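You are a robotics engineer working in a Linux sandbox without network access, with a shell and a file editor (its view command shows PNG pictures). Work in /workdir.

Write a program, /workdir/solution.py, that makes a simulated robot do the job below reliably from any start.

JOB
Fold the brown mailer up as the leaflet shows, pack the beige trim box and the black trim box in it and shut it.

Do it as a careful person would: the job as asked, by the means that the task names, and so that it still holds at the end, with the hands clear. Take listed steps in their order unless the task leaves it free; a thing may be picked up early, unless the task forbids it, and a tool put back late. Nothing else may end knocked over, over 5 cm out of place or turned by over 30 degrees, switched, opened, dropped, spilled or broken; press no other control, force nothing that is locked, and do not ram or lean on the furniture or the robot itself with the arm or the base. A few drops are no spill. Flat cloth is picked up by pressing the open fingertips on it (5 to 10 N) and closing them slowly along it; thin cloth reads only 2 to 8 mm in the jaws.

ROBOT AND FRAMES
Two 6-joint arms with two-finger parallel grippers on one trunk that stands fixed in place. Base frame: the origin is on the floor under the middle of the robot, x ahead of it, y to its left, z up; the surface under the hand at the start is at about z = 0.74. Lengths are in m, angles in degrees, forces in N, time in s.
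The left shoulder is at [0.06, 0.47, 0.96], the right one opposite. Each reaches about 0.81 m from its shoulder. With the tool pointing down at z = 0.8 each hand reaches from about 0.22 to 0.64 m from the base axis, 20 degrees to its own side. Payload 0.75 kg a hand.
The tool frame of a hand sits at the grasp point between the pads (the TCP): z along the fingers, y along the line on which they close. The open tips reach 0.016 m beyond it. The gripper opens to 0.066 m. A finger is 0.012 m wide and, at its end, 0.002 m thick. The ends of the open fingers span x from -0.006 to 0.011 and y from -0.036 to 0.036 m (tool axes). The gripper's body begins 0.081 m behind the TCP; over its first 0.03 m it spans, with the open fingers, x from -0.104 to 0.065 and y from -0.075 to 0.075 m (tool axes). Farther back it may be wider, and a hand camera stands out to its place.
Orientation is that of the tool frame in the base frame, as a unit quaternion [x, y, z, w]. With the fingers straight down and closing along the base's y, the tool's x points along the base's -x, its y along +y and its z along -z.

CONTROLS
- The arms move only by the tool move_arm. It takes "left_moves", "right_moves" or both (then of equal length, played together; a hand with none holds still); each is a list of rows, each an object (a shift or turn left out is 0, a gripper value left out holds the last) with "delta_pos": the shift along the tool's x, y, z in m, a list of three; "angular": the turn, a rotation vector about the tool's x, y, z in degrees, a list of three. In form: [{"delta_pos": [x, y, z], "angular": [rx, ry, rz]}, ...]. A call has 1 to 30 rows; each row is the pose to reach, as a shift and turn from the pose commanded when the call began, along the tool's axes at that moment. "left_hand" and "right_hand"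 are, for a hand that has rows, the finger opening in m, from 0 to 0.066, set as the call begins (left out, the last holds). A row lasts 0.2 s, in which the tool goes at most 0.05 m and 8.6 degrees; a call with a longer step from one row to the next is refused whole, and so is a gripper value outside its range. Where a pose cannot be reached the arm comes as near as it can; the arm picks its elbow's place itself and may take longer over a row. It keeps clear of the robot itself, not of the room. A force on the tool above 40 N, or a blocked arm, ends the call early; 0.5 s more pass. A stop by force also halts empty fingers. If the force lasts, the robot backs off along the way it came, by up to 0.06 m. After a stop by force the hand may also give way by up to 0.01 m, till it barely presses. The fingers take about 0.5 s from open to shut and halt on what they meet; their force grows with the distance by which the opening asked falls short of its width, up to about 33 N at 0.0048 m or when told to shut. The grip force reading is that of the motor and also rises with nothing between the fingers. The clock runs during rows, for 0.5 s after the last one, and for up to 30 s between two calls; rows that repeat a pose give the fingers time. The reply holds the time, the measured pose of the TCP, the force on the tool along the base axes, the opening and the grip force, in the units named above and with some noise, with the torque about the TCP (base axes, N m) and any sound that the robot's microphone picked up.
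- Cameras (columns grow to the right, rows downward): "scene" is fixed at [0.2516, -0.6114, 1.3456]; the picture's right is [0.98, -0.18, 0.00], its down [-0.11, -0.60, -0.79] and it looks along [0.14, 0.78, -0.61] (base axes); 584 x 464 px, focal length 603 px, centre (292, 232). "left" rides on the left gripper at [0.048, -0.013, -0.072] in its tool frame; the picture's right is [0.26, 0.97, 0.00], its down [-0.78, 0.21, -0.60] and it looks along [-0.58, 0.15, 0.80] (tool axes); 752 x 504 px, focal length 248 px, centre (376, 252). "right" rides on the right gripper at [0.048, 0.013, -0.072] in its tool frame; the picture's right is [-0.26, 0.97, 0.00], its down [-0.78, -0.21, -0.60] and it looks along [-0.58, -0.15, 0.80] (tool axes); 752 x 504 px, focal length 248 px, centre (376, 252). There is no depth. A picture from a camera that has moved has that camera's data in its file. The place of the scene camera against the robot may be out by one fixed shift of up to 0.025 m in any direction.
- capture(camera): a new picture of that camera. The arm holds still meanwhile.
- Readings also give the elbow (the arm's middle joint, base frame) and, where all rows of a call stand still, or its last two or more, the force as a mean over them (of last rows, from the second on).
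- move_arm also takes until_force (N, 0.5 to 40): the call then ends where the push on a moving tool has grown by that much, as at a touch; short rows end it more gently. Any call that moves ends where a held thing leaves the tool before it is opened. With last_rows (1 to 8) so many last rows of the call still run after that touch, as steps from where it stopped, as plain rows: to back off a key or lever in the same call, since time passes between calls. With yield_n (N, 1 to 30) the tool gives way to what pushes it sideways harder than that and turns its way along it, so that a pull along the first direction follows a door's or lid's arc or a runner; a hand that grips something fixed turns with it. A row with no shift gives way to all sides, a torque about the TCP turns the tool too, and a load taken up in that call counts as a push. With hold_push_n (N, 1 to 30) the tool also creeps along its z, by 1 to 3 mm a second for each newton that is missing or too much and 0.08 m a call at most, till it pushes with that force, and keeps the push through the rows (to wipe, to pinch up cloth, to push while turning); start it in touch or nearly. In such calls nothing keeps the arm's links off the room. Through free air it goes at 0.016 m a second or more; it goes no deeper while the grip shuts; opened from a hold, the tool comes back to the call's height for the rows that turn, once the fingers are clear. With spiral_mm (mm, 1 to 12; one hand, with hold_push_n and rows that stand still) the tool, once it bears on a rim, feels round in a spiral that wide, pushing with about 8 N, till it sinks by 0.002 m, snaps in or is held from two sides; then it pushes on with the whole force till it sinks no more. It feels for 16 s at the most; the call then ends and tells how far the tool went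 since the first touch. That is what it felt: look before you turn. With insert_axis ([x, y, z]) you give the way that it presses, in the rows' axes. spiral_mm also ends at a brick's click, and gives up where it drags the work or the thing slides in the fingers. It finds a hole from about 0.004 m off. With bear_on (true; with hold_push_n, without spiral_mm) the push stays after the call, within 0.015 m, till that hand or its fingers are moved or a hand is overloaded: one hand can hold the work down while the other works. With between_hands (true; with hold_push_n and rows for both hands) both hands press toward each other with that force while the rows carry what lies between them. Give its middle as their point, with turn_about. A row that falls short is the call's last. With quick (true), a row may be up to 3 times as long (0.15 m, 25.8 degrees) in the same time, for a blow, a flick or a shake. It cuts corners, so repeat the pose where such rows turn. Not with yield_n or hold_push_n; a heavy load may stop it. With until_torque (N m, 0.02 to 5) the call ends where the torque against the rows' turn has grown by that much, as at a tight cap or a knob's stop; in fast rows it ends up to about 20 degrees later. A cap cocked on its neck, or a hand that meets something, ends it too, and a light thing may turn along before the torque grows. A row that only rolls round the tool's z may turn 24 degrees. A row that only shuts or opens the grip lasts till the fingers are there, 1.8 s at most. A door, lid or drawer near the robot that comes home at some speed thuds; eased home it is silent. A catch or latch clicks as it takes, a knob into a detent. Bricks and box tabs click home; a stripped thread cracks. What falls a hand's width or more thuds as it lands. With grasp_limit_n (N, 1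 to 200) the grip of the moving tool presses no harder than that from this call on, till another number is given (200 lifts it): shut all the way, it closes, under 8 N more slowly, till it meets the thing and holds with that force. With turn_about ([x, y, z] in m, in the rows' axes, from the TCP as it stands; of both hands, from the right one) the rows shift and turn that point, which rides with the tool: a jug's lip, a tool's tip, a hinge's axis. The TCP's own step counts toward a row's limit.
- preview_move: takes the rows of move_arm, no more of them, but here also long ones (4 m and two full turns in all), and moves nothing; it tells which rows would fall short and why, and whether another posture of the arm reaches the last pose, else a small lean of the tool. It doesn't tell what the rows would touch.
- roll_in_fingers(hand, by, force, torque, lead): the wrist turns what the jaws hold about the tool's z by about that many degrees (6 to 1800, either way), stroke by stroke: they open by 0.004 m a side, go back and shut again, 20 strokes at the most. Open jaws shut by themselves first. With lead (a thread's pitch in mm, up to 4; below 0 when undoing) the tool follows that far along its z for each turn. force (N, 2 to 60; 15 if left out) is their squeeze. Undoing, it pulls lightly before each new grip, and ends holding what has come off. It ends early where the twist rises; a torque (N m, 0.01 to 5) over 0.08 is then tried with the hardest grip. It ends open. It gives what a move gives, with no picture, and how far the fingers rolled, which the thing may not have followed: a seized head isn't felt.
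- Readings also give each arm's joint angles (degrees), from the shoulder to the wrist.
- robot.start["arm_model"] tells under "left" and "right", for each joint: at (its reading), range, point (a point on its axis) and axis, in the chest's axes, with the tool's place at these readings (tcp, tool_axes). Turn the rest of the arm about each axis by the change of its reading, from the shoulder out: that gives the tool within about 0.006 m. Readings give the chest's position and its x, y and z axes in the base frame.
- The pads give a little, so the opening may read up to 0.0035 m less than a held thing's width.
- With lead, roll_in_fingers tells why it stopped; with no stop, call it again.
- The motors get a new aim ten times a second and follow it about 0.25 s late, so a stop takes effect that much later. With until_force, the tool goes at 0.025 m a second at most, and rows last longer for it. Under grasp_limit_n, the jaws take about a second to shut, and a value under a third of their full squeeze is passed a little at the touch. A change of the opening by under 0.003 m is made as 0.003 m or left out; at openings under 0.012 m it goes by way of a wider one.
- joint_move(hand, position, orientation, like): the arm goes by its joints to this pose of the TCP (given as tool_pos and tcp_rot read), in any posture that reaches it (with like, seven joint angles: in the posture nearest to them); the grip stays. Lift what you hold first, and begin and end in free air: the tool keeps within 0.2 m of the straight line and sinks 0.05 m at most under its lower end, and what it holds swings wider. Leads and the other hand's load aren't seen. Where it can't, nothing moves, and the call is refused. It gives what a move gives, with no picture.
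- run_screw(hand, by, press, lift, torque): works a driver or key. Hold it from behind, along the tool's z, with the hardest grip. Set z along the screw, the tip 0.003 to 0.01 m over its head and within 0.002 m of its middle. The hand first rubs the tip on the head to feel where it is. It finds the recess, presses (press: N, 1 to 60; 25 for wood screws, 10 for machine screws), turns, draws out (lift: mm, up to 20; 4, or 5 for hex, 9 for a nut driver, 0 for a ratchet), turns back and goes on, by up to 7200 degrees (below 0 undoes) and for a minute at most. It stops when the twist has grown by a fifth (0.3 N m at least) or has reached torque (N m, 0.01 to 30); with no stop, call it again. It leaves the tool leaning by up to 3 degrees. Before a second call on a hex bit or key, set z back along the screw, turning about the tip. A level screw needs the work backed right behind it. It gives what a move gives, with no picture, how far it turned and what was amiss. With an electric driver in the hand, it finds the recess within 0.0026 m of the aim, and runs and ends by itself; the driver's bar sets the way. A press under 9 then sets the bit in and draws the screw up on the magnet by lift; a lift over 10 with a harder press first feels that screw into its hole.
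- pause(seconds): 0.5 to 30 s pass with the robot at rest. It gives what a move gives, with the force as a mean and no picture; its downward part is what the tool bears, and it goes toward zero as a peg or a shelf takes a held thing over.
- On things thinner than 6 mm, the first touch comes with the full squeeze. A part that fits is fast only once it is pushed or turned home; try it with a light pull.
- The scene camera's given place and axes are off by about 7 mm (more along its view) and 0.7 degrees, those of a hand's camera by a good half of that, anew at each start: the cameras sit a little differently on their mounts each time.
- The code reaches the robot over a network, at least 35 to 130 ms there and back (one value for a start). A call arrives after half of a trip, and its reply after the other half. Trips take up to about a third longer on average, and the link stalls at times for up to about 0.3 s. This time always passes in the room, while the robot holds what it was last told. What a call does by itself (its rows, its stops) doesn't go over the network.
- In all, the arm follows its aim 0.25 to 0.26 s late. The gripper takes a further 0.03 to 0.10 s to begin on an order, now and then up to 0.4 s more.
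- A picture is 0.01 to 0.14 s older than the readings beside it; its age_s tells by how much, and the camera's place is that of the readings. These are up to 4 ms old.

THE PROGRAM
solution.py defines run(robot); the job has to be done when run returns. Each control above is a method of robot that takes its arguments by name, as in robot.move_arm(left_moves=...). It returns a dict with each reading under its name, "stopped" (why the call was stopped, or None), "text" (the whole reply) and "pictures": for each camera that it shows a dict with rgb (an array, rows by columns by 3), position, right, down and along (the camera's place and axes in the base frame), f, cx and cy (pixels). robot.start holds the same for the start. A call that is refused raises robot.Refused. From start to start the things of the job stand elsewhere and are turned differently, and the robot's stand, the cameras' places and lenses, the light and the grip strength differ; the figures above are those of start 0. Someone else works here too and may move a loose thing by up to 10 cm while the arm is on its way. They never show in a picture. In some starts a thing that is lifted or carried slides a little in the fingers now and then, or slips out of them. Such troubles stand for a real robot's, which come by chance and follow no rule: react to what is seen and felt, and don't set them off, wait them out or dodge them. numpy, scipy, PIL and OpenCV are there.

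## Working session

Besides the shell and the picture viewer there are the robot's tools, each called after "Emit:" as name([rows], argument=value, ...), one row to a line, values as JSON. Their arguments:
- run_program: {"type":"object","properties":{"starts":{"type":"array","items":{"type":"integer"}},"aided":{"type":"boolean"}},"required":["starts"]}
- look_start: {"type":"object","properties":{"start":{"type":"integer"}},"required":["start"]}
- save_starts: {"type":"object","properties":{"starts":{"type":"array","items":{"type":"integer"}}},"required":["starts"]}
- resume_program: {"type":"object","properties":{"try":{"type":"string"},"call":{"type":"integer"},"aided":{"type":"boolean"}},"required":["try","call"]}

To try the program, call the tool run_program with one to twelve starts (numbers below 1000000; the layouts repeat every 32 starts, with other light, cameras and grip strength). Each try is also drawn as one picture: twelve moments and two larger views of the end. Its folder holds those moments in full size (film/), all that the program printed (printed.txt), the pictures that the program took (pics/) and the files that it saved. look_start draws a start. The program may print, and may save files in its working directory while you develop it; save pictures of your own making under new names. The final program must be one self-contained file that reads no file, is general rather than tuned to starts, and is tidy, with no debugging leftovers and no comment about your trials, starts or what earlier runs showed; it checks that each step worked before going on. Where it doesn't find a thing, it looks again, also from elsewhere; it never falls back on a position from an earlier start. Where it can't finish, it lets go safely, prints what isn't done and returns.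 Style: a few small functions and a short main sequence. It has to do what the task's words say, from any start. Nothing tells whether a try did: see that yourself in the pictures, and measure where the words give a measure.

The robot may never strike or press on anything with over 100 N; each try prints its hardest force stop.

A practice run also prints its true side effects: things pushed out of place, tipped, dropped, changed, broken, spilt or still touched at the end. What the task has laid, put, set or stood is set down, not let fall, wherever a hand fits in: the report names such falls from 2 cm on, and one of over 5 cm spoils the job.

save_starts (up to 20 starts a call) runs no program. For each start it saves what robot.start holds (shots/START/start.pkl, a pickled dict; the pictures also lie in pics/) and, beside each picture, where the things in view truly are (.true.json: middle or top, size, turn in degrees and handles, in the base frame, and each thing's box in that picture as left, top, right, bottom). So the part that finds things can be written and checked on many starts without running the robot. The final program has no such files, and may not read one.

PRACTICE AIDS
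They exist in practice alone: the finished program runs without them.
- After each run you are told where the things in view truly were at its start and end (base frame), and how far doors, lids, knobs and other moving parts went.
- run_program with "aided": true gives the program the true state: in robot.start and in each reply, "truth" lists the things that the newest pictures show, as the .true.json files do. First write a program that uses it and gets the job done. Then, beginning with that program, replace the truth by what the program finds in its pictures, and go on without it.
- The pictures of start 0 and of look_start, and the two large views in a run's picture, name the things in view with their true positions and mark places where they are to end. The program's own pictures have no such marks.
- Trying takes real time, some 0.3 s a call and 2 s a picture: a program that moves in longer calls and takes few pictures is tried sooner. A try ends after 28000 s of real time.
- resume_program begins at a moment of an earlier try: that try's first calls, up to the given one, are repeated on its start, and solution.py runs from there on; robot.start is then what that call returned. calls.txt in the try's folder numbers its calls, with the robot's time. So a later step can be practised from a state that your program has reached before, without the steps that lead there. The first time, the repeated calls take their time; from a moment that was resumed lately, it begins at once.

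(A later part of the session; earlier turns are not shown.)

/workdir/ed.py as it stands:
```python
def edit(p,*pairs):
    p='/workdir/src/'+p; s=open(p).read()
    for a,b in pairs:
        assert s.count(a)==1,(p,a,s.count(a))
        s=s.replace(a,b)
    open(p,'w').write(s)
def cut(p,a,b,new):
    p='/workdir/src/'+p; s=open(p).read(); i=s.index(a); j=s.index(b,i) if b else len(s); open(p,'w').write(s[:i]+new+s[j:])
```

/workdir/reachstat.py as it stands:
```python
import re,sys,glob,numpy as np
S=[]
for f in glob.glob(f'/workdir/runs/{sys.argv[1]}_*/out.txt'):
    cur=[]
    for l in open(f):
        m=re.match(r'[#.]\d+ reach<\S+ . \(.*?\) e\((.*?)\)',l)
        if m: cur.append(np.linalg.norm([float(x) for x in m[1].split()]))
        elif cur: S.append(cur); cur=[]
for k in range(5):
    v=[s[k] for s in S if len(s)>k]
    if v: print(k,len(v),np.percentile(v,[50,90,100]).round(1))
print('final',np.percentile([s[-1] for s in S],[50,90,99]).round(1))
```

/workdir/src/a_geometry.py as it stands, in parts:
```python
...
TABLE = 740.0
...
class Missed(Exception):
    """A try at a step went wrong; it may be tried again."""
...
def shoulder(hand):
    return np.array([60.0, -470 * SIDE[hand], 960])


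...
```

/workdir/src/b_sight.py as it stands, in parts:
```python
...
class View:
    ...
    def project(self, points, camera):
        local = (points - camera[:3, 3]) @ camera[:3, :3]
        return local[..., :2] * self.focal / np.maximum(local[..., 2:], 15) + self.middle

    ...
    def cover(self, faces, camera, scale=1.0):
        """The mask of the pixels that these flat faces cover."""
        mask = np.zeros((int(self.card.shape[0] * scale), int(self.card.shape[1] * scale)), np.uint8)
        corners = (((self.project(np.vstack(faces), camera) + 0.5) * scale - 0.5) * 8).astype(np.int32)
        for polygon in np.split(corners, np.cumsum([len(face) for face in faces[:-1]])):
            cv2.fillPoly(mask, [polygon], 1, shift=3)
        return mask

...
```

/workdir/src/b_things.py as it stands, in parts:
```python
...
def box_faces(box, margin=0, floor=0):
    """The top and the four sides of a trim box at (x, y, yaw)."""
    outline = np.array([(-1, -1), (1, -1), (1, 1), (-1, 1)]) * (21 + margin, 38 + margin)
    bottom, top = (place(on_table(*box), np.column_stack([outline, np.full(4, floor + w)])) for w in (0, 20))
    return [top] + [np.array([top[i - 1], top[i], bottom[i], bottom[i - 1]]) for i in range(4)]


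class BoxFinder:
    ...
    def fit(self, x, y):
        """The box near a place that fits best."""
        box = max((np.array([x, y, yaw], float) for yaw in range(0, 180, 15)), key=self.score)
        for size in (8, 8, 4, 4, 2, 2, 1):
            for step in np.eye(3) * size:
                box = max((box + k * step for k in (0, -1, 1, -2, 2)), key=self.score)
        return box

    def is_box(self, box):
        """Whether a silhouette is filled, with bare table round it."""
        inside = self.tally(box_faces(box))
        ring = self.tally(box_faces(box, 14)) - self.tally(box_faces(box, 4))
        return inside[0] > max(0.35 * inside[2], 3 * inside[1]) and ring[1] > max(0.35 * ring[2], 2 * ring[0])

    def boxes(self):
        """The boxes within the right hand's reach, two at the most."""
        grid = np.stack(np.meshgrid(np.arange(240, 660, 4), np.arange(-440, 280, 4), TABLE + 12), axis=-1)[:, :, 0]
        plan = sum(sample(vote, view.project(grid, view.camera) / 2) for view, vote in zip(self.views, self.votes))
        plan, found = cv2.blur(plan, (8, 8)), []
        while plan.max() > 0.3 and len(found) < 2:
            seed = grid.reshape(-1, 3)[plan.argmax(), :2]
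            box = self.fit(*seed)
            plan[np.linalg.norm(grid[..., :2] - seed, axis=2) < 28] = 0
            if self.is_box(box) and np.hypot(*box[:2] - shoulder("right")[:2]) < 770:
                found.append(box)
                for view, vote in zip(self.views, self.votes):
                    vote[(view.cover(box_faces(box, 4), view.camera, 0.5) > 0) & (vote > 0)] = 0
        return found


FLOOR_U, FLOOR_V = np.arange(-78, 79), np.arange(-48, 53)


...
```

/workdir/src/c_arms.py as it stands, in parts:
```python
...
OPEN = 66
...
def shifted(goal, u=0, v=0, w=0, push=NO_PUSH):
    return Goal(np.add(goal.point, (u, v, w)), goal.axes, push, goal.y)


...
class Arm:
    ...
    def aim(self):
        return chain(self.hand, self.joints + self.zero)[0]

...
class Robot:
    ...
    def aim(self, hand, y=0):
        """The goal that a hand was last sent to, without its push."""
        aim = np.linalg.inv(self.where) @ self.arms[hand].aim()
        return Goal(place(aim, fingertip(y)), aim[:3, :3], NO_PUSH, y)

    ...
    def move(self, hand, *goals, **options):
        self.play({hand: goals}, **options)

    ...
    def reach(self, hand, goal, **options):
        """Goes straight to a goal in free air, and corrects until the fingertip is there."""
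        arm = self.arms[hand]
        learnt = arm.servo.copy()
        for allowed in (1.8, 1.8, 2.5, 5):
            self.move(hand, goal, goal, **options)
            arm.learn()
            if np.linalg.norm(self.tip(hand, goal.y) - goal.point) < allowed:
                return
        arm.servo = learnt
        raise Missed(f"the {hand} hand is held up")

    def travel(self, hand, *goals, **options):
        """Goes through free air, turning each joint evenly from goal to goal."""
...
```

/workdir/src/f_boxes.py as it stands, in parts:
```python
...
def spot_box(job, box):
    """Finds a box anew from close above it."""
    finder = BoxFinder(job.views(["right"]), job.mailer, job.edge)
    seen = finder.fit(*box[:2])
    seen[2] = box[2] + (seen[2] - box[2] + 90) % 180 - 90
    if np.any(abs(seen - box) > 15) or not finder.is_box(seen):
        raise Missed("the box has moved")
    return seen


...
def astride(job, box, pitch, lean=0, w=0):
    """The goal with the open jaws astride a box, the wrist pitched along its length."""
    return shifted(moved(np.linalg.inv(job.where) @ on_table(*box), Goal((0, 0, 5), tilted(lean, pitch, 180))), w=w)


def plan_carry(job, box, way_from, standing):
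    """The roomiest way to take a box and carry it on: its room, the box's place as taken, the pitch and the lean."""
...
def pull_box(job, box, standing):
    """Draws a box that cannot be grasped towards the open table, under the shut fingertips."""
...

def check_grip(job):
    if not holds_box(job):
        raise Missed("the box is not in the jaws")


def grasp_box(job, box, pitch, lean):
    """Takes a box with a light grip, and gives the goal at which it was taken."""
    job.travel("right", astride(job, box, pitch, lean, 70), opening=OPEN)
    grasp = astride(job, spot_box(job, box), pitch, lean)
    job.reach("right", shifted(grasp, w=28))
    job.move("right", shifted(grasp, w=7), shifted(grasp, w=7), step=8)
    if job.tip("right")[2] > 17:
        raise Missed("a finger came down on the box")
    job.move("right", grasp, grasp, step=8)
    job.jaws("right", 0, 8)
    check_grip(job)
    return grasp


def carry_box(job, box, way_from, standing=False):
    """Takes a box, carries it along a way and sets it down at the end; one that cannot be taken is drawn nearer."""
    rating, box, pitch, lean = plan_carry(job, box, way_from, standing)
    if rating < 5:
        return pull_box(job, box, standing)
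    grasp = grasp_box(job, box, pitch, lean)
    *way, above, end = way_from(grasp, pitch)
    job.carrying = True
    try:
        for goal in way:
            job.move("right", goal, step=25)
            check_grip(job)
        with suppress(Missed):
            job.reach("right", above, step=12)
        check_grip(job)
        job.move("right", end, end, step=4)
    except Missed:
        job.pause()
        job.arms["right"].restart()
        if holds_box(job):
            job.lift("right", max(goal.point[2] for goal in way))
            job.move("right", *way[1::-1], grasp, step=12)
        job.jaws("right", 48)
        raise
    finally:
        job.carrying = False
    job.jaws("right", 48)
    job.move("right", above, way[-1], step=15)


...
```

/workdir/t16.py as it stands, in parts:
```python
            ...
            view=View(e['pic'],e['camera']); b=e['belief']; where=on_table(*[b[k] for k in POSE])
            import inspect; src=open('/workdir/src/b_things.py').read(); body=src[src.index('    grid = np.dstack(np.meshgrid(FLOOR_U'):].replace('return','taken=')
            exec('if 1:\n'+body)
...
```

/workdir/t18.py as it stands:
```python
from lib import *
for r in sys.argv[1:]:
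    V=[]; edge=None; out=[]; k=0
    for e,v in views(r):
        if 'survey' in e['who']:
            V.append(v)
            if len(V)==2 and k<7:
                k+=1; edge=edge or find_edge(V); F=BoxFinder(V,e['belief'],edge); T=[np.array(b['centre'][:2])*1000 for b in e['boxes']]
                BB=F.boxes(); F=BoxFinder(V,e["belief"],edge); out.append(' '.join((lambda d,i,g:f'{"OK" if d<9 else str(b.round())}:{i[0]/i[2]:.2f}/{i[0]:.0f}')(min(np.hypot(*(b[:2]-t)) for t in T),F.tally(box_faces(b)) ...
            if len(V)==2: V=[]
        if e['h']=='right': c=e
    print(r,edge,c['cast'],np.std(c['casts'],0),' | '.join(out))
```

```bash
cd /workdir; python3 - <<'E'
from ed import *
cut('b_things.py','    def boxes(self):','\n\nFLOOR_U','''    def boxes(self):
        """The boxes within the right hand's reach, two at the most."""
        grid = np.stack(np.meshgrid(np.arange(240, 660, 4), np.arange(-440, 280, 4), TABLE + 12), axis=-1)[:, :, 0]
        pixels = [view.project(grid, view.camera) / 2 for view in self.views]
        untried, found = np.linalg.norm(grid - shoulder("right"), axis=2) < 780, []
        while len(found) < 2:
            plan = cv2.blur(sum(map(sample, self.votes, pixels)), (8, 8)) * untried
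            if plan.max() < 0.3:
                break
            seed = grid.reshape(-1, 3)[plan.argmax(), :2]
            untried &= np.linalg.norm(grid[..., :2] - seed, axis=2) > 28
            box = self.fit(*seed)
            if self.is_box(box):
                found.append(box)
                for view, vote in zip(self.views, self.votes):
                    vote[(view.cover(box_faces(box, 4), view.camera, 0.5) > 0) & (vote > 0)] = 0
        return found
''')
edit('b_things.py',('for size in (8, 8, 4, 4, 2, 2, 1):','for size in (8, 8, 8, 4, 4, 4, 2, 2, 1):'))
edit('c_arms.py',('''        """Goes straight to a goal in free air, and corrects until the fingertip is there."""
        arm = self.arms[hand]
        learnt = arm.servo.copy()
        for allowed in (1.8, 1.8, 2.5, 5):
            self.move(hand, goal, goal, **options)
''','''        """Goes straight to a goal in free air. Until the fingertip is there, it backs off and comes in again."""
        arm = self.arms[hand]
        learnt, came_from = arm.servo.copy(), self.aim(hand, goal.y).point - goal.point
        run_up = shifted(goal, *came_from * min(1, 15 / (np.linalg.norm(came_from) + 1)))
        for allowed, way in ((1.8, []), (1.8, [run_up]), (2.5, [run_up]), (5, [run_up])):
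            self.move(hand, *way, goal, goal, **options)
'''))
edit('f_boxes.py',('''    if np.any(abs(seen - box) > 15) or not finder.is_box(seen):
''','''    if not finder.is_box(seen):
'''),
('''def grasp_box(job, box, pitch, lean):
    """Takes a box with a light grip, and gives the goal at which it was taken."""
    job.travel("right", astride(job, box, pitch, lean, 70), opening=OPEN)
    grasp = astride(job, spot_box(job, box), pitch, lean)
''','''def approach_box(job, box, way_from, standing):
    """Comes over a box, and gives the goal and the pitch with which to take it; one that cannot be taken is drawn nearer."""
    for _ in range(3):
        rating, planned, pitch, lean = plan_carry(job, box, way_from, standing)
        if rating < 5:
            pull_box(job, box, standing)
            raise Missed("the box had to be drawn nearer first")
        job.travel("right", astride(job, planned, pitch, lean, 70), opening=OPEN)
        box = spot_box(job, planned)
        if np.all(abs(box - planned) < 15):
            return astride(job, box, pitch, lean), pitch
    raise Missed("the box has moved")


def grasp_box(job, grasp):
'''),
('''    check_grip(job)
    return grasp
''','''    check_grip(job)
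'''),
('''    """Takes a box, carries it along a way and sets it down at the end; one that cannot be taken is drawn nearer."""
    rating, box, pitch, lean = plan_carry(job, box, way_from, standing)
    if rating < 5:
        return pull_box(job, box, standing)
    grasp = grasp_box(job, box, pitch, lean)
''','''    """Takes a box with a light grip, carries it along a way and sets it down at the end, or else where it lay."""
    grasp, pitch = approach_box(job, box, way_from, standing)
    grasp_box(job, grasp)
'''))
E
python3 t18.py 115_start35 115_start39 115_start13 115_start8 115_start61 115_start16 114_start2 114_start6 2>&1 | sed 's/:[0-9.]*\/[0-9]*//g; s/\[.*\] \[.*0.0.\] //'; ./mk.sh x1.py
```

```text
115_start35 -280.0 OK OK | OK OK | OK OK | OK OK | OK OK | OK OK | OK OK
115_start39 -336.0 OK OK | OK OK | OK OK | OK OK | OK OK | OK OK | OK OK
115_start13 -232.0 OK OK | OK OK | [428. -40.  61.] OK | OK OK | OK OK | OK | 
115_start8 -281.0 OK OK | OK OK | OK OK | OK OK | OK OK | OK OK | OK OK
115_start61 -239.0 OK OK | OK OK | OK OK | OK OK | OK OK | OK OK | OK
115_start16 -437.0 [ 0.05  0.   -0.05] [0.01 0.   0.  ] OK OK | OK OK
114_start2 -337.0 OK OK | OK OK | OK OK | OK OK | OK OK | OK OK | OK OK
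114_start6 -372.0 [ 416. -201.   34.] [ 523. -195.   75.] | [ 518. -192.   75.] [ 284. -321.    0.] | [ 356. -322.    6.] OK | [ 356. -322.    2.] [ 283. -320.    1.] | [ 356. -320.    0.] OK | [ 356. -321.    2.] | 
```

Emit:
run_program(starts=[16,35,39,43,2,42,52,62], aided=true)

```text
start 16: the program ran to its end; ended at 1487 s after 703 calls; force stops 0; side effects: none; picture: runs/117_start16/film.png
truly, at the start (base frame, m): brown mailer middle [0.264, 0.039, 0.741], turned -70.0 degrees; trim box middle [0.491, -0.092, 0.75], turned 123.0 degrees; brown mailer inside top [0.268, 0.04, 0.743], turned -70.0 degrees; trim box middle [0.456, -0.331, 0.75], turned 160.0 degrees; brown mailer back wall middle [0.344, 0.068, 0.741], turned to -0.0 degrees (shut 90.0, open 0.0); brown mailer lid middle [0.423, 0.097, 0.741], turned to -0.0 degrees (shut 90.0, open 0.0); brown mailer left back ear middle [0.306, 0.17, 0.741], turned to 0.0 degrees (shut 90.0, open 0.0); brown mailer right back ear middle [0.38, -0.034, 0.741], turned to 0.0 degrees (shut 90.0, open 0.0); brown mailer right inner wall middle [0.329, -0.139, 0.741], turned to 0.0 degrees (shut 90.0, open 0.0); brown mailer left lid wing middle [0.389, 0.191, 0.741], turned to 0.0 degrees (shut 90.0, open 0.0); brown mailer right lid wing middle [0.458, 0.003, 0.741], turned to 0.0 degrees (shut 90.0, open 0.0); brown mailer left outer wall middle [0.223, 0.152, 0.741], turned to -0.0 degrees (shut 90.0, open 0.0); brown mailer right wall top middle [0.317, -0.106, 0.741], turned to 0.0 degrees (shut 90.0, open 0.0); brown mailer right outer wall middle [0.305, -0.074, 0.741], turned to -0.0 degrees (shut 90.0, open 0.0); brown mailer tuck flap middle [0.499, 0.124, 0.741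], turned to -0.0 degrees (shut 90.0, open 0.0); brown mailer front wall middle [0.184, 0.01, 0.741], turned to 0.0 degrees (shut 90.0, open 0.0)
truly, at the end (base frame, m): brown mailer right wall top middle [0.373, -0.047, 0.805], turned to 83.8 degrees (shut 90.0, open 0.0); brown mailer left wall top middle [0.386, 0.123, 0.805], turned to 81.2 degrees (shut 90.0, open 0.0); brown mailer right outer wall middle [0.373, -0.05, 0.773], turned to 89.6 degrees (shut 90.0, open 0.0); brown mailer right inner wall middle [0.374, -0.043, 0.774], turned to 95.6 degrees (shut 90.0, open 0.0); brown mailer right lid wing middle [0.375, -0.035, 0.779], turned to 99.5 degrees (shut 90.0, open 0.0); brown mailer left outer wall middle [0.386, 0.127, 0.773], turned to 89.6 degrees (shut 90.0, open 0.0); brown mailer left inner wall middle [0.386, 0.119, 0.775], turned to 98.1 degrees (shut 90.0, open 0.0); brown mailer left lid wing middle [0.386, 0.111, 0.779], turned to 99.5 degrees (shut 90.0, open 0.0); leather swatch middle [0.301, 0.44, 0.758], turned -90.0 degrees; brown mailer lid middle [0.38, 0.038, 0.802], turned to 91.3 degrees (shut 90.0, open 0.0); leather swatch middle [0.223, 0.44, 0.758], turned -90.0 degrees; brown mailer front wall middle [0.325, 0.042, 0.773], turned to 89.3 degrees (shut 90.0, open 0.0); leather swatch middle [0.379, 0.44, 0.758], turned -90.0 degrees; brown mailer tuck flap middle [0.328, 0.042, 0.772], turned to 88.3 degrees (shut 90.0, open 0.0); swatch rest middle [0.34, 0.44, 0.748], turned -90.0 degrees; brown mailer back wall middle [0.433, 0.034, 0.773], turned to 91.1 degrees (shut 90.0, open 0.0)
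truly, parts that move: brown mailer back wall turns from 90 (shut) to 0 (open) degrees: -0 at the start, -0 to 147.1 on the way, 91.1 at the end; brown mailer lid turns from 90 (shut) to 0 (open) degrees: -0 at the start, -7.8 to 91.3 on the way, 91.3 at the end; brown mailer left back ear turns from 90 (shut) to 0 (open) degrees: 0 at the start, -25.9 to 164.9 on the way, 89.5 at the end; brown mailer right back ear turns from 90 (shut) to 0 (open) degrees: 0 at the start, -25.3 to 162.7 on the way, 89.5 at the end; brown mailer right inner wall turns from 90 (shut) to 0 (open) degrees: 0 at the start, 0 to 108.5 on the way, 95.6 at the end; brown mailer left lid wing turns from 90 (shut) to 0 (open) degrees: 0 at the start, 0 to 171.2 on the way, 99.5 at the end; brown mailer right lid wing turns from 90 (shut) to 0 (open) degrees: 0 at the start, 0 to 172 on the way, 99.5 at the end; brown mailer left outer wall turns from 90 (shut) to 0 (open) degrees: -0 at the start, -0 to 90.6 on the way, 89.6 at the end
done

start 35: the program ran to its end; ended at 1500 s after 746 calls; force stops 0; side effects: none; picture: runs/117_start35/film.png
truly, at the start (base frame, m): brown mailer middle [0.311, 0.169, 0.741], turned -79.0 degrees; trim box middle [0.324, -0.138, 0.75], turned 88.0 degrees; brown mailer inside top [0.315, 0.17, 0.743], turned -79.0 degrees; trim box middle [0.571, -0.009, 0.75], turned 165.0 degrees; brown mailer right inner wall middle [0.346, -0.016, 0.741], turned to 0.0 degrees (shut 90.0, open 0.0); brown mailer right wall top middle [0.34, 0.017, 0.741], turned to 0.0 degrees (shut 90.0, open 0.0); brown mailer right outer wall middle [0.333, 0.052, 0.741], turned to -0.0 degrees (shut 90.0, open 0.0); brown mailer right front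 ear middle [0.249, 0.047, 0.741], turned to -0.0 degrees (shut 90.0, open 0.0); brown mailer right back ear middle [0.414, 0.078, 0.741], turned to 0.0 degrees (shut 90.0, open 0.0); brown mailer left back ear middle [0.373, 0.292, 0.741], turned to 0.0 degrees (shut 90.0, open 0.0); brown mailer back wall middle [0.395, 0.185, 0.741], turned to -0.0 degrees (shut 90.0, open 0.0); brown mailer left outer wall middle [0.289, 0.287, 0.741], turned to -0.0 degrees (shut 90.0, open 0.0); brown mailer left wall top middle [0.282, 0.322, 0.741], turned to 0.0 degrees (shut 90.0, open 0.0); brown mailer left lid wing middle [0.459, 0.3, 0.741], turned to 0.0 degrees (shut 90.0, open 0.0); brown mailer right lid wing middle [0.496, 0.103, 0.741], turned to 0.0 degrees (shut 90.0, open 0.0); brown mailer lid middle [0.477, 0.201, 0.741], turned to -0.0 degrees (shut 90.0, open 0.0)
truly, at the end (base frame, m): brown mailer right wall top middle [0.364, 0.004, 0.805], turned to 81.6 degrees (shut 90.0, open 0.0); brown mailer left wall top middle [0.375, 0.175, 0.805], turned to 81.0 degrees (shut 90.0, open 0.0); brown mailer right outer wall middle [0.364, 0.001, 0.773], turned to 89.6 degrees (shut 90.0, open 0.0); brown mailer right lid wing middle [0.366, 0.014, 0.779], turned to 92.6 degrees (shut 90.0, open 0.0); brown mailer right inner wall middle [0.365, 0.008, 0.775], turned to 97.7 degrees (shut 90.0, open 0.0); brown mailer left outer wall middle [0.375, 0.178, 0.773], turned to 89.6 degrees (shut 90.0, open 0.0); brown mailer left inner wall middle [0.374, 0.171, 0.775], turned to 98.2 degrees (shut 90.0, open 0.0); brown mailer left lid wing middle [0.375, 0.163, 0.779], turned to 98.9 degrees (shut 90.0, open 0.0); brown mailer lid middle [0.37, 0.089, 0.802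], turned to 91.3 degrees (shut 90.0, open 0.0); brown mailer front wall middle [0.315, 0.093, 0.773], turned to 89.2 degrees (shut 90.0, open 0.0); brown mailer tuck flap middle [0.318, 0.093, 0.772], turned to 88.3 degrees (shut 90.0, open 0.0); brown mailer back wall middle [0.423, 0.086, 0.773], turned to 91.1 degrees (shut 90.0, open 0.0); leather swatch middle [0.273, 0.59, 0.758], turned -90.0 degrees; leather swatch middle [0.351, 0.59, 0.758], turned -90.0 degrees; swatch rest middle [0.39, 0.59, 0.748], turned -90.0 degrees; leather swatch middle [0.429, 0.59, 0.758], turned -90.0 degrees
truly, parts that move: brown mailer right inner wall turns from 90 (shut) to 0 (open) degrees: 0 at the start, 0 to 107.4 on the way, 97.7 at the end; brown mailer right wall top turns from 90 (shut) to 0 (open) degrees: 0 at the start, -0.5 to 97.9 on the way, 81.6 at the end; brown mailer right outer wall turns from 90 (shut) to 0 (open) degrees: -0 at the start, -0.1 to 90.7 on the way, 89.6 at the end; brown mailer right front ear turns from 90 (shut) to 0 (open) degrees: -0 at the start, -13.4 to 164.9 on the way, 89.5 at the end; brown mailer right back ear turns from 90 (shut) to 0 (open) degrees: 0 at the start, -27.8 to 161.1 on the way, 89.5 at the end; brown mailer left back ear turns from 90 (shut) to 0 (open) degrees: 0 at the start, -28.2 to 165.1 on the way, 89.5 at the end; brown mailer back wall turns from 90 (shut) to 0 (open) degrees: -0 at the start, -0 to 148.3 on the way, 91.1 at the end; brown mailer left outer wall turns from 90 (shut) to 0 (open) degrees: -0 at the start, -0.1 to 90.6 on the way, 89.6 at the end
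set_aside: the box had to be drawn nearer first
done

start 39: the program ran to its end; ended at 1557 s after 750 calls; force stops 0; side effects: none; picture: runs/117_start39/film.png
truly, at the start (base frame, m): brown mailer middle [0.318, 0.105, 0.741], turned -125.0 degrees; trim box middle [0.284, -0.199, 0.75], turned -11.0 degrees; brown mailer inside top [0.321, 0.103, 0.743], turned -125.0 degrees; trim box middle [0.384, -0.236, 0.75], turned 145.0 degrees; brown mailer back wall middle [0.388, 0.055, 0.741], turned to -0.0 degrees (shut 90.0, open 0.0); brown mailer front wall middle [0.249, 0.154, 0.741], turned to 0.0 degrees (shut 90.0, open 0.0); brown mailer left outer wall middle [0.388, 0.203, 0.741], turned to -0.0 degrees (shut 90.0, open 0.0); brown mailer left back ear middle [0.45, 0.145, 0.741], turned to 0.0 degrees (shut 90.0, open 0.0); brown mailer left front ear middle [0.313, 0.242, 0.741], turned to -0.0 degrees (shut 90.0, open 0.0); brown mailer right outer wall middle [0.248, 0.007, 0.741], turned to -0.0 degrees (shut 90.0, open 0.0); brown mailer left wall top middle [0.408, 0.231, 0.741], turned to 0.0 degrees (shut 90.0, open 0.0); brown mailer right back ear middle [0.323, -0.032, 0.741], turned to 0.0 degrees (shut 90.0, open 0.0); brown mailer right front ear middle [0.186, 0.065, 0.741], turned to -0.0 degrees (shut 90.0, open 0.0); brown mailer lid middle [0.456, 0.007, 0.741], turned to -0.0 degrees (shut 90.0, open 0.0); brown mailer right wall top middle [0.228, -0.021, 0.741], turned to 0.0 degrees (shut 90.0, open 0.0); brown mailer left inner wall middle [0.428, 0.259, 0.741], turned to 0.0 degrees (shut 90.0, open 0.0)
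truly, at the end (base frame, m): brown mailer right wall top middle [0.376, -0.044, 0.805], turned to 85.0 degrees (shut 90.0, open 0.0); brown mailer left wall top middle [0.382, 0.126, 0.805], turned to 80.7 degrees (shut 90.0, open 0.0); brown mailer right outer wall middle [0.376, -0.048, 0.773], turned to 89.6 degrees (shut 90.0, open 0.0); brown mailer left outer wall middle [0.382, 0.129, 0.773], turned to 89.6 degrees (shut 90.0, open 0.0); brown mailer right inner wall middle [0.376, -0.041, 0.774], turned to 94.3 degrees (shut 90.0, open 0.0); brown mailer left inner wall middle [0.382, 0.122, 0.775], turned to 98.5 degrees (shut 90.0, open 0.0); brown mailer right lid wing middle [0.378, -0.032, 0.779], turned to 99.8 degrees (shut 90.0, open 0.0); brown mailer left lid wing middle [0.383, 0.113, 0.78], turned to 102.1 degrees (shut 90.0, open 0.0); brown mailer lid middle [0.379, 0.041, 0.802], turned to 91.3 degrees (shut 90.0, open 0.0); brown mailer front wall middle [0.325, 0.043, 0.773], turned to 89.3 degrees (shut 90.0, open 0.0); brown mailer back wall middle [0.432, 0.039, 0.773], turned to 91.1 degrees (shut 90.0, open 0.0); leather swatch middle [0.301, 0.54, 0.758], turned -90.0 degrees; leather swatch middle [0.223, 0.54, 0.758], turned -90.0 degrees; leather swatch middle [0.379, 0.54, 0.758], turned -90.0 degrees; swatch rest middle [0.34, 0.54, 0.748], turned -90.0 degrees; leather swatch middle [0.457, 0.54, 0.758], turned -90.0 degrees
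truly, parts that move: brown mailer back wall turns from 90 (shut) to 0 (open) degrees: -0 at the start, -0 to 147.9 on the way, 91.1 at the end; brown mailer front wall turns from 90 (shut) to 0 (open) degrees: 0 at the start, 0 to 142.6 on the way, 89.3 at the end; brown mailer left outer wall turns from 90 (shut) to 0 (open) degrees: -0 at the start, -0.1 to 90.7 on the way, 89.6 at the end; brown mailer left back ear turns from 90 (shut) to 0 (open) degrees: 0 at the start, -27.8 to 169.7 on the way, 89.5 at the end; brown mailer left front ear turns from 90 (shut) to 0 (open) degrees: -0 at the start, -18.5 to 163.6 on the way, 89.5 at the end; brown mailer right outer wall turns from 90 (shut) to 0 (open) degrees: -0 at the start, -0.1 to 90.9 on the way, 89.6 at the end; brown mailer left wall top turns from 90 (shut) to 0 (open) degrees: 0 at the start, -0.2 to 99.1 on the way, 80.7 at the end; brown mailer right back ear turns from 90 (shut) to 0 (open) degrees: 0 at the start, -27.6 to 161.8 on the way, 89.5 at the end
done

start 43: the program ran to its end; ended at 1504 s after 737 calls; force stops 0; side effects: none; picture: runs/117_start43/film.png
truly, at the start (base frame, m): brown mailer middle [0.296, 0.089, 0.741], turned -114.0 degrees; trim box middle [0.347, -0.278, 0.75], turned -159.0 degrees; brown mailer inside top [0.3, 0.088, 0.743], turned -114.0 degrees; trim box middle [0.345, -0.18, 0.75], turned 18.0 degrees; brown mailer left outer wall middle [0.344, 0.199, 0.741], turned to -0.0 degrees (shut 90.0, open 0.0); brown mailer back wall middle [0.374, 0.055, 0.741], turned to -0.0 degrees (shut 90.0, open 0.0); brown mailer left back ear middle [0.417, 0.155, 0.741], turned to 0.0 degrees (shut 90.0, open 0.0); brown mailer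 left wall top middle [0.358, 0.231, 0.741], turned to 0.0 degrees (shut 90.0, open 0.0); brown mailer front wall middle [0.218, 0.123, 0.741], turned to 0.0 degrees (shut 90.0, open 0.0); brown mailer left front ear middle [0.263, 0.223, 0.741], turned to -0.0 degrees (shut 90.0, open 0.0); brown mailer left inner wall middle [0.372, 0.262, 0.741], turned to 0.0 degrees (shut 90.0, open 0.0); brown mailer lid middle [0.451, 0.021, 0.741], turned to -0.0 degrees (shut 90.0, open 0.0); brown mailer left lid wing middle [0.492, 0.113, 0.741], turned to 0.0 degrees (shut 90.0, open 0.0); brown mailer right back ear middle [0.329, -0.044, 0.741], turned to 0.0 degrees (shut 90.0, open 0.0); brown mailer right outer wall middle [0.248, -0.021, 0.741], turned to -0.0 degrees (shut 90.0, open 0.0); brown mailer right wall top middle [0.234, -0.053, 0.741], turned to 0.0 degrees (shut 90.0, open 0.0)
truly, at the end (base frame, m): brown mailer right wall top middle [0.38, -0.05, 0.805], turned to 80.9 degrees (shut 90.0, open 0.0); brown mailer left wall top middle [0.39, 0.12, 0.805], turned to 80.9 degrees (shut 90.0, open 0.0); brown mailer right outer wall middle [0.38, -0.053, 0.773], turned to 89.6 degrees (shut 90.0, open 0.0); brown mailer right inner wall middle [0.38, -0.046, 0.775], turned to 98.3 degrees (shut 90.0, open 0.0); brown mailer right lid wing middle [0.382, -0.038, 0.779], turned to 99.7 degrees (shut 90.0, open 0.0); brown mailer left outer wall middle [0.391, 0.124, 0.773], turned to 89.6 degrees (shut 90.0, open 0.0); brown mailer left inner wall middle [0.39, 0.117, 0.775], turned to 98.4 degrees (shut 90.0, open 0.0); brown mailer left lid wing middle [0.391, 0.109, 0.779], turned to 99.0 degrees (shut 90.0, open 0.0); brown mailer lid middle [0.386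, 0.035, 0.802], turned to 91.3 degrees (shut 90.0, open 0.0); brown mailer front wall middle [0.331, 0.039, 0.773], turned to 89.3 degrees (shut 90.0, open 0.0); leather swatch middle [0.301, 0.49, 0.758], turned -90.0 degrees; leather swatch middle [0.379, 0.49, 0.758], turned -90.0 degrees; swatch rest middle [0.34, 0.49, 0.748], turned -90.0 degrees; leather swatch middle [0.223, 0.49, 0.758], turned -90.0 degrees; leather swatch middle [0.457, 0.49, 0.758], turned -90.0 degrees; medium strap bundle middle [0.59, -0.53, 0.978], turned 2.0 degrees
truly, parts that move: brown mailer left outer wall turns from 90 (shut) to 0 (open) degrees: -0 at the start, -0.1 to 90.6 on the way, 89.6 at the end; brown mailer back wall turns from 90 (shut) to 0 (open) degrees: -0 at the start, -0 to 146.3 on the way, 91.1 at the end; brown mailer left back ear turns from 90 (shut) to 0 (open) degrees: 0 at the start, -23.8 to 165 on the way, 89.5 at the end; brown mailer left wall top turns from 90 (shut) to 0 (open) degrees: 0 at the start, -0.2 to 99.3 on the way, 80.9 at the end; brown mailer front wall turns from 90 (shut) to 0 (open) degrees: 0 at the start, 0 to 140 on the way, 89.3 at the end; brown mailer left front ear turns from 90 (shut) to 0 (open) degrees: -0 at the start, -12.6 to 164.4 on the way, 89.5 at the end; brown mailer left inner wall turns from 90 (shut) to 0 (open) degrees: 0 at the start, 0 to 109.8 on the way, 98.4 at the end; brown mailer lid turns from 90 (shut) to 0 (open) degrees: -0 at the start, -9 to 91.3 on the way, 91.3 at the end
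pack_box: stopped in row 4 (right hand): the held thing left the tool; the commanded pose is now the measured one
done

start 2: the program ran to its end; ended at 1624 s after 783 calls; force stops 0; side effects: none; picture: runs/117_start2/film.png
truly, at the start (base frame, m): brown mailer middle [0.251, 0.039, 0.741], turned -76.0 degrees; trim box middle [0.553, -0.153, 0.75], turned 59.0 degrees; brown mailer inside top [0.255, 0.04, 0.743], turned -76.0 degrees; trim box middle [0.429, -0.139, 0.75], turned -111.0 degrees; brown mailer left lid wing middle [0.391, 0.178, 0.741], turned to 0.0 degrees (shut 90.0, open 0.0); brown mailer left back ear middle [0.306, 0.165, 0.741], turned to 0.0 degrees (shut 90.0, open 0.0); brown mailer lid middle [0.415, 0.081, 0.741], turned to -0.0 degrees (shut 90.0, open 0.0); brown mailer back wall middle [0.334, 0.06, 0.741], turned to -0.0 degrees (shut 90.0, open 0.0); brown mailer tuck flap middle [0.493, 0.101, 0.741], turned to -0.0 degrees (shut 90.0, open 0.0); brown mailer left outer wall middle [0.221, 0.156, 0.741], turned to -0.0 degrees (shut 90.0, open 0.0); brown mailer left wall top middle [0.213, 0.189, 0.741], turned to 0.0 degrees (shut 90.0, open 0.0); brown mailer right inner wall middle [0.298, -0.144, 0.741], turned to 0.0 degrees (shut 90.0, open 0.0); brown mailer right lid wing middle [0.44, -0.016, 0.741], turned to 0.0 degrees (shut 90.0, open 0.0); brown mailer left inner wall middle [0.204, 0.223, 0.741], turned to 0.0 degrees (shut 90.0, open 0.0); brown mailer right wall top middle [0.289, -0.111, 0.741], turned to 0.0 degrees (shut 90.0, open 0.0); brown mailer right back ear middle [0.359, -0.045, 0.741], turned to 0.0 degrees (shut 90.0, open 0.0)
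truly, at the end (base frame, m): brown mailer right wall top middle [0.376, -0.041, 0.805], turned to 85.9 degrees (shut 90.0, open 0.0); brown mailer left wall top middle [0.389, 0.129, 0.805], turned to 80.8 degrees (shut 90.0, open 0.0); brown mailer right outer wall middle [0.375, -0.044, 0.773], turned to 89.6 degrees (shut 90.0, open 0.0); brown mailer right inner wall middle [0.376, -0.037, 0.774], turned to 93.4 degrees (shut 90.0, open 0.0); brown mailer right lid wing middle [0.378, -0.029, 0.779], turned to 98.6 degrees (shut 90.0, open 0.0); brown mailer left outer wall middle [0.389, 0.133, 0.773], turned to 89.6 degrees (shut 90.0, open 0.0); brown mailer left inner wall middle [0.388, 0.126, 0.775], turned to 98.4 degrees (shut 90.0, open 0.0); brown mailer left lid wing middle [0.389, 0.119, 0.779], turned to 95.1 degrees (shut 90.0, open 0.0); brown mailer lid middle [0.382, 0.044, 0.802], turned to 91.3 degrees (shut 90.0, open 0.0); brown mailer front wall middle [0.328, 0.048, 0.773], turned to 89.3 degrees (shut 90.0, open 0.0); brown mailer tuck flap middle [0.331, 0.048, 0.772], turned to 88.3 degrees (shut 90.0, open 0.0); brown mailer back wall middle [0.435, 0.04, 0.773], turned to 91.1 degrees (shut 90.0, open 0.0); leather swatch middle [0.301, 0.54, 0.758], turned -90.0 degrees; leather swatch middle [0.223, 0.54, 0.758], turned -90.0 degrees; leather swatch middle [0.379, 0.54, 0.758], turned -90.0 degrees; swatch rest middle [0.34, 0.54, 0.748], turned -90.0 degrees
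truly, parts that move: brown mailer left lid wing turns from 90 (shut) to 0 (open) degrees: 0 at the start, 0 to 172 on the way, 95.1 at the end; brown mailer left back ear turns from 90 (shut) to 0 (open) degrees: 0 at the start, -25.4 to 169.2 on the way, 89.5 at the end; brown mailer lid turns from 90 (shut) to 0 (open) degrees: -0 at the start, -8.9 to 91.3 on the way, 91.3 at the end; brown mailer back wall turns from 90 (shut) to 0 (open) degrees: -0 at the start, -0 to 146.9 on the way, 91.1 at the end; brown mailer tuck flap turns from 90 (shut) to 0 (open) degrees: -0 at the start, -1.8 to 114.4 on the way, 88.3 at the end; brown mailer left outer wall turns from 90 (shut) to 0 (open) degrees: -0 at the start, -0.1 to 90.7 on the way, 89.6 at the end; brown mailer left wall top turns from 90 (shut) to 0 (open) degrees: 0 at the start, -0.3 to 99 on the way, 80.8 at the end; brown mailer right inner wall turns from 90 (shut) to 0 (open) degrees: 0 at the start, 0 to 109.3 on the way, 93.4 at the end
set_aside: the box had to be drawn nearer first
pack_box: a finger came down on the box
pack_box: the box had to be drawn nearer first
done

start 42: the program ran to its end; ended at 4 s after 5 calls; force stops 1, the hardest at 49 N; side effects: none; picture: runs/117_start42/film.png
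truly, at the start (base frame, m): brown mailer middle [0.282, 0.125, 0.741], turned -121.0 degrees; trim box middle [0.501, -0.251, 0.75], turned 128.0 degrees; brown mailer inside top [0.286, 0.123, 0.743], turned -121.0 degrees; trim box middle [0.342, -0.176, 0.75], turned 48.0 degrees; medium strap bundle middle [0.59, -0.48, 0.978], turned 2.0 degrees; brown mailer back wall middle [0.356, 0.081, 0.741], turned to -0.0 degrees (shut 90.0, open 0.0); brown mailer left back ear middle [0.41, 0.175, 0.741], turned to 0.0 degrees (shut 90.0, open 0.0); brown mailer left outer wall middle [0.344, 0.228, 0.741], turned to -0.0 degrees (shut 90.0, open 0.0); brown mailer lid middle [0.427, 0.038, 0.741], turned to -0.0 degrees (shut 90.0, open 0.0); brown mailer right back ear middle [0.298, -0.011, 0.741], turned to 0.0 degrees (shut 90.0, open 0.0); brown mailer front wall middle [0.209, 0.169, 0.741], turned to 0.0 degrees (shut 90.0, open 0.0); brown mailer right outer wall middle [0.22, 0.022, 0.741], turned to -0.0 degrees (shut 90.0, open 0.0); brown mailer left wall top middle [0.362, 0.258, 0.741], turned to 0.0 degrees (shut 90.0, open 0.0); brown mailer left lid wing middle [0.479, 0.124, 0.741], turned to 0.0 degrees (shut 90.0, open 0.0); brown mailer left front ear middle [0.266, 0.262, 0.741], turned to -0.0 degrees (shut 90.0, open 0.0); brown mailer right lid wing middle [0.376, -0.048, 0.741], turned to 0.0 degrees (shut 90.0, open 0.0)
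truly, at the end (base frame, m): brown mailer middle [0.282, 0.125, 0.741], turned -121.0 degrees; trim box middle [0.501, -0.251, 0.75], turned 128.0 degrees; brown mailer inside top [0.286, 0.123, 0.743], turned -121.0 degrees; trim box middle [0.342, -0.176, 0.75], turned 48.0 degrees; brown mailer back wall middle [0.356, 0.081, 0.741], turned to -0.0 degrees (shut 90.0, open 0.0); medium strap bundle middle [0.59, -0.48, 0.978], turned 2.0 degrees; brown mailer left back ear middle [0.41, 0.175, 0.741], turned to 0.0 degrees (shut 90.0, open 0.0); brown mailer left outer wall middle [0.344, 0.228, 0.741], turned to -0.0 degrees (shut 90.0, open 0.0); brown mailer lid middle [0.427, 0.038, 0.741], turned to -0.0 degrees (shut 90.0, open 0.0); brown mailer right back ear middle [0.298, -0.011, 0.741], turned to 0.0 degrees (shut 90.0, open 0.0); brown mailer front wall middle [0.209, 0.169, 0.741], turned to 0.0 degrees (shut 90.0, open 0.0); brown mailer right outer wall middle [0.22, 0.022, 0.741], turned to -0.0 degrees (shut 90.0, open 0.0); brown mailer left wall top middle [0.362, 0.258, 0.741], turned to 0.0 degrees (shut 90.0, open 0.0); brown mailer left lid wing middle [0.479, 0.124, 0.741], turned to 0.0 degrees (shut 90.0, open 0.0); brown mailer left front ear middle [0.266, 0.262, 0.741], turned to -0.0 degrees (shut 90.0, open 0.0); brown mailer right lid wing middle [0.376, -0.048, 0.741], turned to 0.0 degrees (shut 90.0, open 0.0)
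truly, parts that move: brown mailer back wall turns from 90 (shut) to 0 (open) degrees: -0 at the start, -0 to -0 on the way, -0 at the end; brown mailer left back ear turns from 90 (shut) to 0 (open) degrees: 0 at the start, 0 to 0 on the way, 0 at the end; brown mailer left outer wall turns from 90 (shut) to 0 (open) degrees: -0 at the start, -0 to -0 on the way, -0 at the end; brown mailer lid turns from 90 (shut) to 0 (open) degrees: -0 at the start, -0 to -0 on the way, -0 at the end; brown mailer right back ear turns from 90 (shut) to 0 (open) degrees: 0 at the start, 0 to 0 on the way, 0 at the end; brown mailer front wall turns from 90 (shut) to 0 (open) degrees: 0 at the start, 0 to 0 on the way, 0 at the end; brown mailer right outer wall turns from 90 (shut) to 0 (open) degrees: -0 at the start, -0 to -0 on the way, -0 at the end; brown mailer left wall top turns from 90 (shut) to 0 (open) degrees: 0 at the start, 0 to 0 on the way, 0 at the end
STOPPED Missed('stopped in row 3 (right hand): the force on the tool passed its limit at 49 N (the readings are from after the stop); the commanded pose is now the measured one')

start 52: the program ran to its end; ended at 1421 s after 679 calls; force stops 0; side effects: none; picture: runs/117_start52/film.png
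truly, at the start (base frame, m): brown mailer middle [0.275, 0.054, 0.741], turned -91.0 degrees; trim box middle [0.49, -0.169, 0.75], turned -123.0 degrees; brown mailer inside top [0.279, 0.054, 0.743], turned -91.0 degrees; trim box middle [0.482, -0.305, 0.75], turned 89.0 degrees; brown mailer back wall middle [0.361, 0.052, 0.741], turned to -0.0 degrees (shut 90.0, open 0.0); brown mailer left outer wall middle [0.279, 0.174, 0.741], turned to -0.0 degrees (shut 90.0, open 0.0); brown mailer front wall middle [0.19, 0.057, 0.741], turned to 0.0 degrees (shut 90.0, open 0.0); brown mailer left back ear middle [0.362, 0.161, 0.741], turned to 0.0 degrees (shut 90.0, open 0.0); brown mailer left front ear middle [0.194, 0.165, 0.741], turned to -0.0 degrees (shut 90.0, open 0.0); brown mailer left wall top middle [0.279, 0.209, 0.741], turned to 0.0 degrees (shut 90.0, open 0.0); brown mailer right inner wall middle [0.27, -0.135, 0.741], turned to 0.0 degrees (shut 90.0, open 0.0); brown mailer right outer wall middle [0.272, -0.066, 0.741], turned to -0.0 degrees (shut 90.0, open 0.0); brown mailer right back ear middle [0.357, -0.057, 0.741], turned to 0.0 degrees (shut 90.0, open 0.0); brown mailer right wall top middle [0.271, -0.1, 0.741], turned to 0.0 degrees (shut 90.0, open 0.0); brown mailer lid middle [0.445, 0.05, 0.741], turned to -0.0 degrees (shut 90.0, open 0.0); brown mailer right front ear middle [0.188, -0.052, 0.741], turned to -0.0 degrees (shut 90.0, open 0.0)
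truly, at the end (base frame, m): brown mailer right wall top middle [0.385, -0.052, 0.805], turned to 83.0 degrees (shut 90.0, open 0.0); brown mailer left wall top middle [0.399, 0.118, 0.805], turned to 81.3 degrees (shut 90.0, open 0.0); brown mailer right outer wall middle [0.385, -0.055, 0.773], turned to 89.6 degrees (shut 90.0, open 0.0); brown mailer right inner wall middle [0.385, -0.048, 0.774], turned to 96.3 degrees (shut 90.0, open 0.0); brown mailer right lid wing middle [0.387, -0.04, 0.779], turned to 99.2 degrees (shut 90.0, open 0.0); brown mailer left outer wall middle [0.4, 0.122, 0.773], turned to 89.6 degrees (shut 90.0, open 0.0); brown mailer left inner wall middle [0.399, 0.114, 0.775], turned to 98.0 degrees (shut 90.0, open 0.0); brown mailer left lid wing middle [0.4, 0.106, 0.779], turned to 99.0 degrees (shut 90.0, open 0.0); brown mailer lid middle [0.392, 0.033, 0.802], turned to 91.3 degrees (shut 90.0, open 0.0); brown mailer front wall middle [0.338, 0.038, 0.773], turned to 89.3 degrees (shut 90.0, open 0.0); leather swatch middle [0.301, 0.49, 0.758], turned -90.0 degrees; brown mailer back wall middle [0.445, 0.029, 0.773], turned to 91.1 degrees (shut 90.0, open 0.0); leather swatch middle [0.379, 0.49, 0.758], turned -90.0 degrees; swatch rest middle [0.34, 0.49, 0.748], turned -90.0 degrees; leather swatch middle [0.223, 0.49, 0.758], turned -90.0 degrees
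truly, parts that move: brown mailer back wall turns from 90 (shut) to 0 (open) degrees: -0 at the start, -0 to 146 on the way, 91.1 at the end; brown mailer left outer wall turns from 90 (shut) to 0 (open) degrees: -0 at the start, -0 to 90.6 on the way, 89.6 at the end; brown mailer front wall turns from 90 (shut) to 0 (open) degrees: 0 at the start, 0 to 140.2 on the way, 89.3 at the end; brown mailer left back ear turns from 90 (shut) to 0 (open) degrees: 0 at the start, -23.2 to 164.1 on the way, 89.5 at the end; brown mailer left front ear turns from 90 (shut) to 0 (open) degrees: -0 at the start, -12.9 to 165 on the way, 89.5 at the end; brown mailer left wall top turns from 90 (shut) to 0 (open) degrees: 0 at the start, -0.2 to 99.1 on the way, 81.3 at the end; brown mailer right inner wall turns from 90 (shut) to 0 (open) degrees: 0 at the start, 0 to 108.2 on the way, 96.3 at the end; brown mailer right outer wall turns from 90 (shut) to 0 (open) degrees: -0 at the start, -0.1 to 91 on the way, 89.6 at the end
done

start 62: the program ran to its end; ended at 1463 s after 720 calls; force stops 0; side effects: none; picture: runs/117_start62/film.png
truly, at the start (base frame, m): brown mailer middle [0.321, -0.024, 0.741], turned -93.0 degrees; trim box middle [0.307, -0.342, 0.75], turned -115.0 degrees; brown mailer inside top [0.325, -0.024, 0.743], turned -93.0 degrees; trim box middle [0.462, -0.269, 0.75], turned -169.0 degrees; brown mailer front wall middle [0.236, -0.02, 0.741], turned to 0.0 degrees (shut 90.0, open 0.0); brown mailer left front ear middle [0.242, 0.089, 0.741], turned to -0.0 degrees (shut 90.0, open 0.0); brown mailer left outer wall middle [0.327, 0.096, 0.741], turned to -0.0 degrees (shut 90.0, open 0.0); brown mailer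 left wall top middle [0.328, 0.131, 0.741], turned to 0.0 degrees (shut 90.0, open 0.0); brown mailer back wall middle [0.407, -0.027, 0.741], turned to -0.0 degrees (shut 90.0, open 0.0); brown mailer left back ear middle [0.41, 0.081, 0.741], turned to 0.0 degrees (shut 90.0, open 0.0); brown mailer right inner wall middle [0.313, -0.213, 0.741], turned to 0.0 degrees (shut 90.0, open 0.0); brown mailer left inner wall middle [0.33, 0.165, 0.741], turned to 0.0 degrees (shut 90.0, open 0.0); brown mailer right front ear middle [0.233, -0.129, 0.741], turned to -0.0 degrees (shut 90.0, open 0.0); brown mailer right outer wall middle [0.316, -0.144, 0.741], turned to -0.0 degrees (shut 90.0, open 0.0); brown mailer right wall top middle [0.315, -0.178, 0.741], turned to 0.0 degrees (shut 90.0, open 0.0); medium strap bundle middle [0.64, -0.58, 0.978], turned 2.0 degrees
truly, at the end (base frame, m): brown mailer right wall top middle [0.374, -0.046, 0.804], turned to 93.2 degrees (shut 90.0, open 0.0); brown mailer left wall top middle [0.393, 0.123, 0.805], turned to 80.6 degrees (shut 90.0, open 0.0); brown mailer right outer wall middle [0.374, -0.049, 0.773], turned to 89.6 degrees (shut 90.0, open 0.0); brown mailer right lid wing middle [0.377, -0.034, 0.779], turned to 100.2 degrees (shut 90.0, open 0.0); brown mailer right inner wall middle [0.375, -0.042, 0.773], turned to 86.1 degrees (shut 90.0, open 0.0); brown mailer left outer wall middle [0.393, 0.127, 0.773], turned to 89.6 degrees (shut 90.0, open 0.0); brown mailer left inner wall middle [0.392, 0.12, 0.775], turned to 98.7 degrees (shut 90.0, open 0.0); brown mailer left lid wing middle [0.393, 0.113, 0.779], turned to 95.5 degrees (shut 90.0, open 0.0); leather swatch middle [0.273, 0.44, 0.758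], turned -90.0 degrees; brown mailer lid middle [0.384, 0.039, 0.802], turned to 91.3 degrees (shut 90.0, open 0.0); leather swatch middle [0.351, 0.44, 0.758], turned -90.0 degrees; brown mailer front wall middle [0.329, 0.045, 0.773], turned to 89.2 degrees (shut 90.0, open 0.0); brown mailer tuck flap middle [0.332, 0.044, 0.772], turned to 88.3 degrees (shut 90.0, open 0.0); swatch rest middle [0.39, 0.44, 0.748], turned -90.0 degrees; leather swatch middle [0.429, 0.44, 0.758], turned -90.0 degrees; brown mailer back wall middle [0.437, 0.033, 0.773], turned to 91.1 degrees (shut 90.0, open 0.0)
truly, parts that move: brown mailer front wall turns from 90 (shut) to 0 (open) degrees: 0 at the start, 0 to 139.7 on the way, 89.2 at the end; brown mailer left front ear turns from 90 (shut) to 0 (open) degrees: -0 at the start, -11.8 to 166 on the way, 89.5 at the end; brown mailer left outer wall turns from 90 (shut) to 0 (open) degrees: -0 at the start, -0 to 90.6 on the way, 89.6 at the end; brown mailer left wall top turns from 90 (shut) to 0 (open) degrees: 0 at the start, -0.3 to 99.1 on the way, 80.6 at the end; brown mailer back wall turns from 90 (shut) to 0 (open) degrees: -0 at the start, -0 to 147.9 on the way, 91.1 at the end; brown mailer left back ear turns from 90 (shut) to 0 (open) degrees: 0 at the start, -27.8 to 167.4 on the way, 89.5 at the end; brown mailer right inner wall turns from 90 (shut) to 0 (open) degrees: 0 at the start, 0 to 107.6 on the way, 86.1 at the end; brown mailer left inner wall turns from 90 (shut) to 0 (open) degrees: 0 at the start, 0 to 105.3 on the way, 98.7 at the end
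fold_two_ears: the left hand is held up
done
```

```bash
cd /workdir; cat runs/117_start42/out.txt | cut -c1-200; cut -c1-200 runs/117_start42/calls.txt | head; python3 reachstat.py 117; grep -B7 "held up" runs/117_start62/out.txt | cut -c1-150; grep -E "boxes|plan|^!!" runs/117_start2/out.txt | tail -14 | cut -c1-150;  grep -B3 -A5 "^!!" runs/117_start43/out.txt | cut -c1-150 | head -12; ls runs/117_start42/film
```

```text
== 0 x=282 y=125 yaw=-121 >> STAGE come to the table
#3 come_forward r (272 439 209) e(72 224 -51) F(3 -2 -4) stopped in row 3 (right hand): the force on the tool passed its limit at 49 N (the readings are from after the stop); the commanded pose is now
!! 5 STOPPED Missed('stopped in row 3 (right hand): the force on the tool passed its limit at 49 N (the readings are from after the stop); the commanded pose is now the measured one')
== 5  >> end
1 0.8 s joint_move
2 1.5 s joint_move
3 2.7 s move_arm
4 3.4 s joint_move
5 4.2 s joint_move
0 323 [1.4 2.4 5.1]
1 94 [ 1.4  3.3 10.8]
2 37 [1.4 3.2 8.4]
3 5 [2.2 5.7 6.4]
final [1.4 1.7 2.4]
#336 fold_ear<fold_two_ears l (-137 34 60) e(0 2 -1) F(3 5 -7) bearL=97
.337 travel<fold_ear l (-141 -26 96) e(0 1 0) 
.338 travel<fold_ear l (-126 -84 64) e(0 0 0) 
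#339 reach<fold_ear l (-120 -83 37) e(3 -1 4) F(-3 -4 4) left hand out of reach, approached as far as the arm can: row 2 (row 2: the arm would meet th
#340 reach<fold_ear l (-117 -73 37) e(6 8 4) F(-2 -3 5)  | trunk:-0
#341 reach<fold_ear l (-119 -76 39) e(3 5 6) F(-3 -2 2) left hand out of reach, approached as far as the arm can: row 2 (row 2: the arm would meet the
#342 reach<fold_ear l (-121 -82 39) e(2 -1 6) F(-2 1 3) left hand out of reach, approached as far as the arm can: row 2 (row 2: the arm would meet the
!! 342 fold_two_ears: the left hand is held up
!! 595 pack_box: a finger came down on the box
#605 boxes inside 0.00 (-26 7)
#612 boxes edge -337.0 (356 -286 0) (236 -261 181) true (356 -282 750 90 0) (239 -258 750 -88 0)
#612 plan 5 (236 -261 181) 13 -10
!! 618 pack_box: the box had to be drawn nearer first
#628 boxes inside 0.00 (-26 7)
#635 boxes edge -337.0 (356 -285 0) (300 -227 2) true (356 -282 750 90 0) (299 -224 750 -88 0)
#635 plan 24 (300 -227 182) 13 0
#656 boxes inside 1.02 (23 7)
#663 boxes edge -337.0 (357 -286 -1) true (356 -282 750 90 0) (375 67 753 1 0)
#663 plan 24 (357 -286 179) 13 0
#683 boxes inside 2.03 ()
#690 boxes edge -337.0 true (377 22 753 -179 0) (376 74 753 1 0)
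!! 783 done
.562 jaws<grasp_box r (314 -29 5) e(0 -2 0) F(1 -1 3) g41.3 
#563 carry_box<pack_box r (313 -27 95) e(-1 0 2) F(1 -1 0) g16.4 stopped in row 4 (right hand): the held thing left the tool; the commanded pose is no
.567 jaws<carry_box r (314 -28 92) e(0 0 -1) F(-1 1 3) g48.1 
!! 567 pack_box: stopped in row 4 (right hand): the held thing left the tool; the commanded pose is now the measured one
#569 back_out<withdraw r (306 -7 189) e(0 1 2) F(0 0 -4) g48.1 
#570 back_out<withdraw r (306 -6 190) e(0 2 3) F(0 -1 -4) g48.1 
.571 travel<park r (210 -69 233) e(0 -1 3) g48.1 
.573 travel<park l (-209 -71 230) e(0 1 0) 
.574 travel<look_inside r (88 -43 186) e(1 0 1) g48.1 
--
.731 jaws<views l (-208 -78 230) e(0 0 -1) F(4 5 2) 
.732 jaws<views r (212 -70 229) e(1 -1 0) F(-4 6 0) 
00_0s.png
01_0s.png
02_0s.png
03_0s.png
04_0s.png
05_0s.png
06_4s.png
07_4s.png
08_4s.png
09_4s.png
10_4s.png
11_4s.png
```

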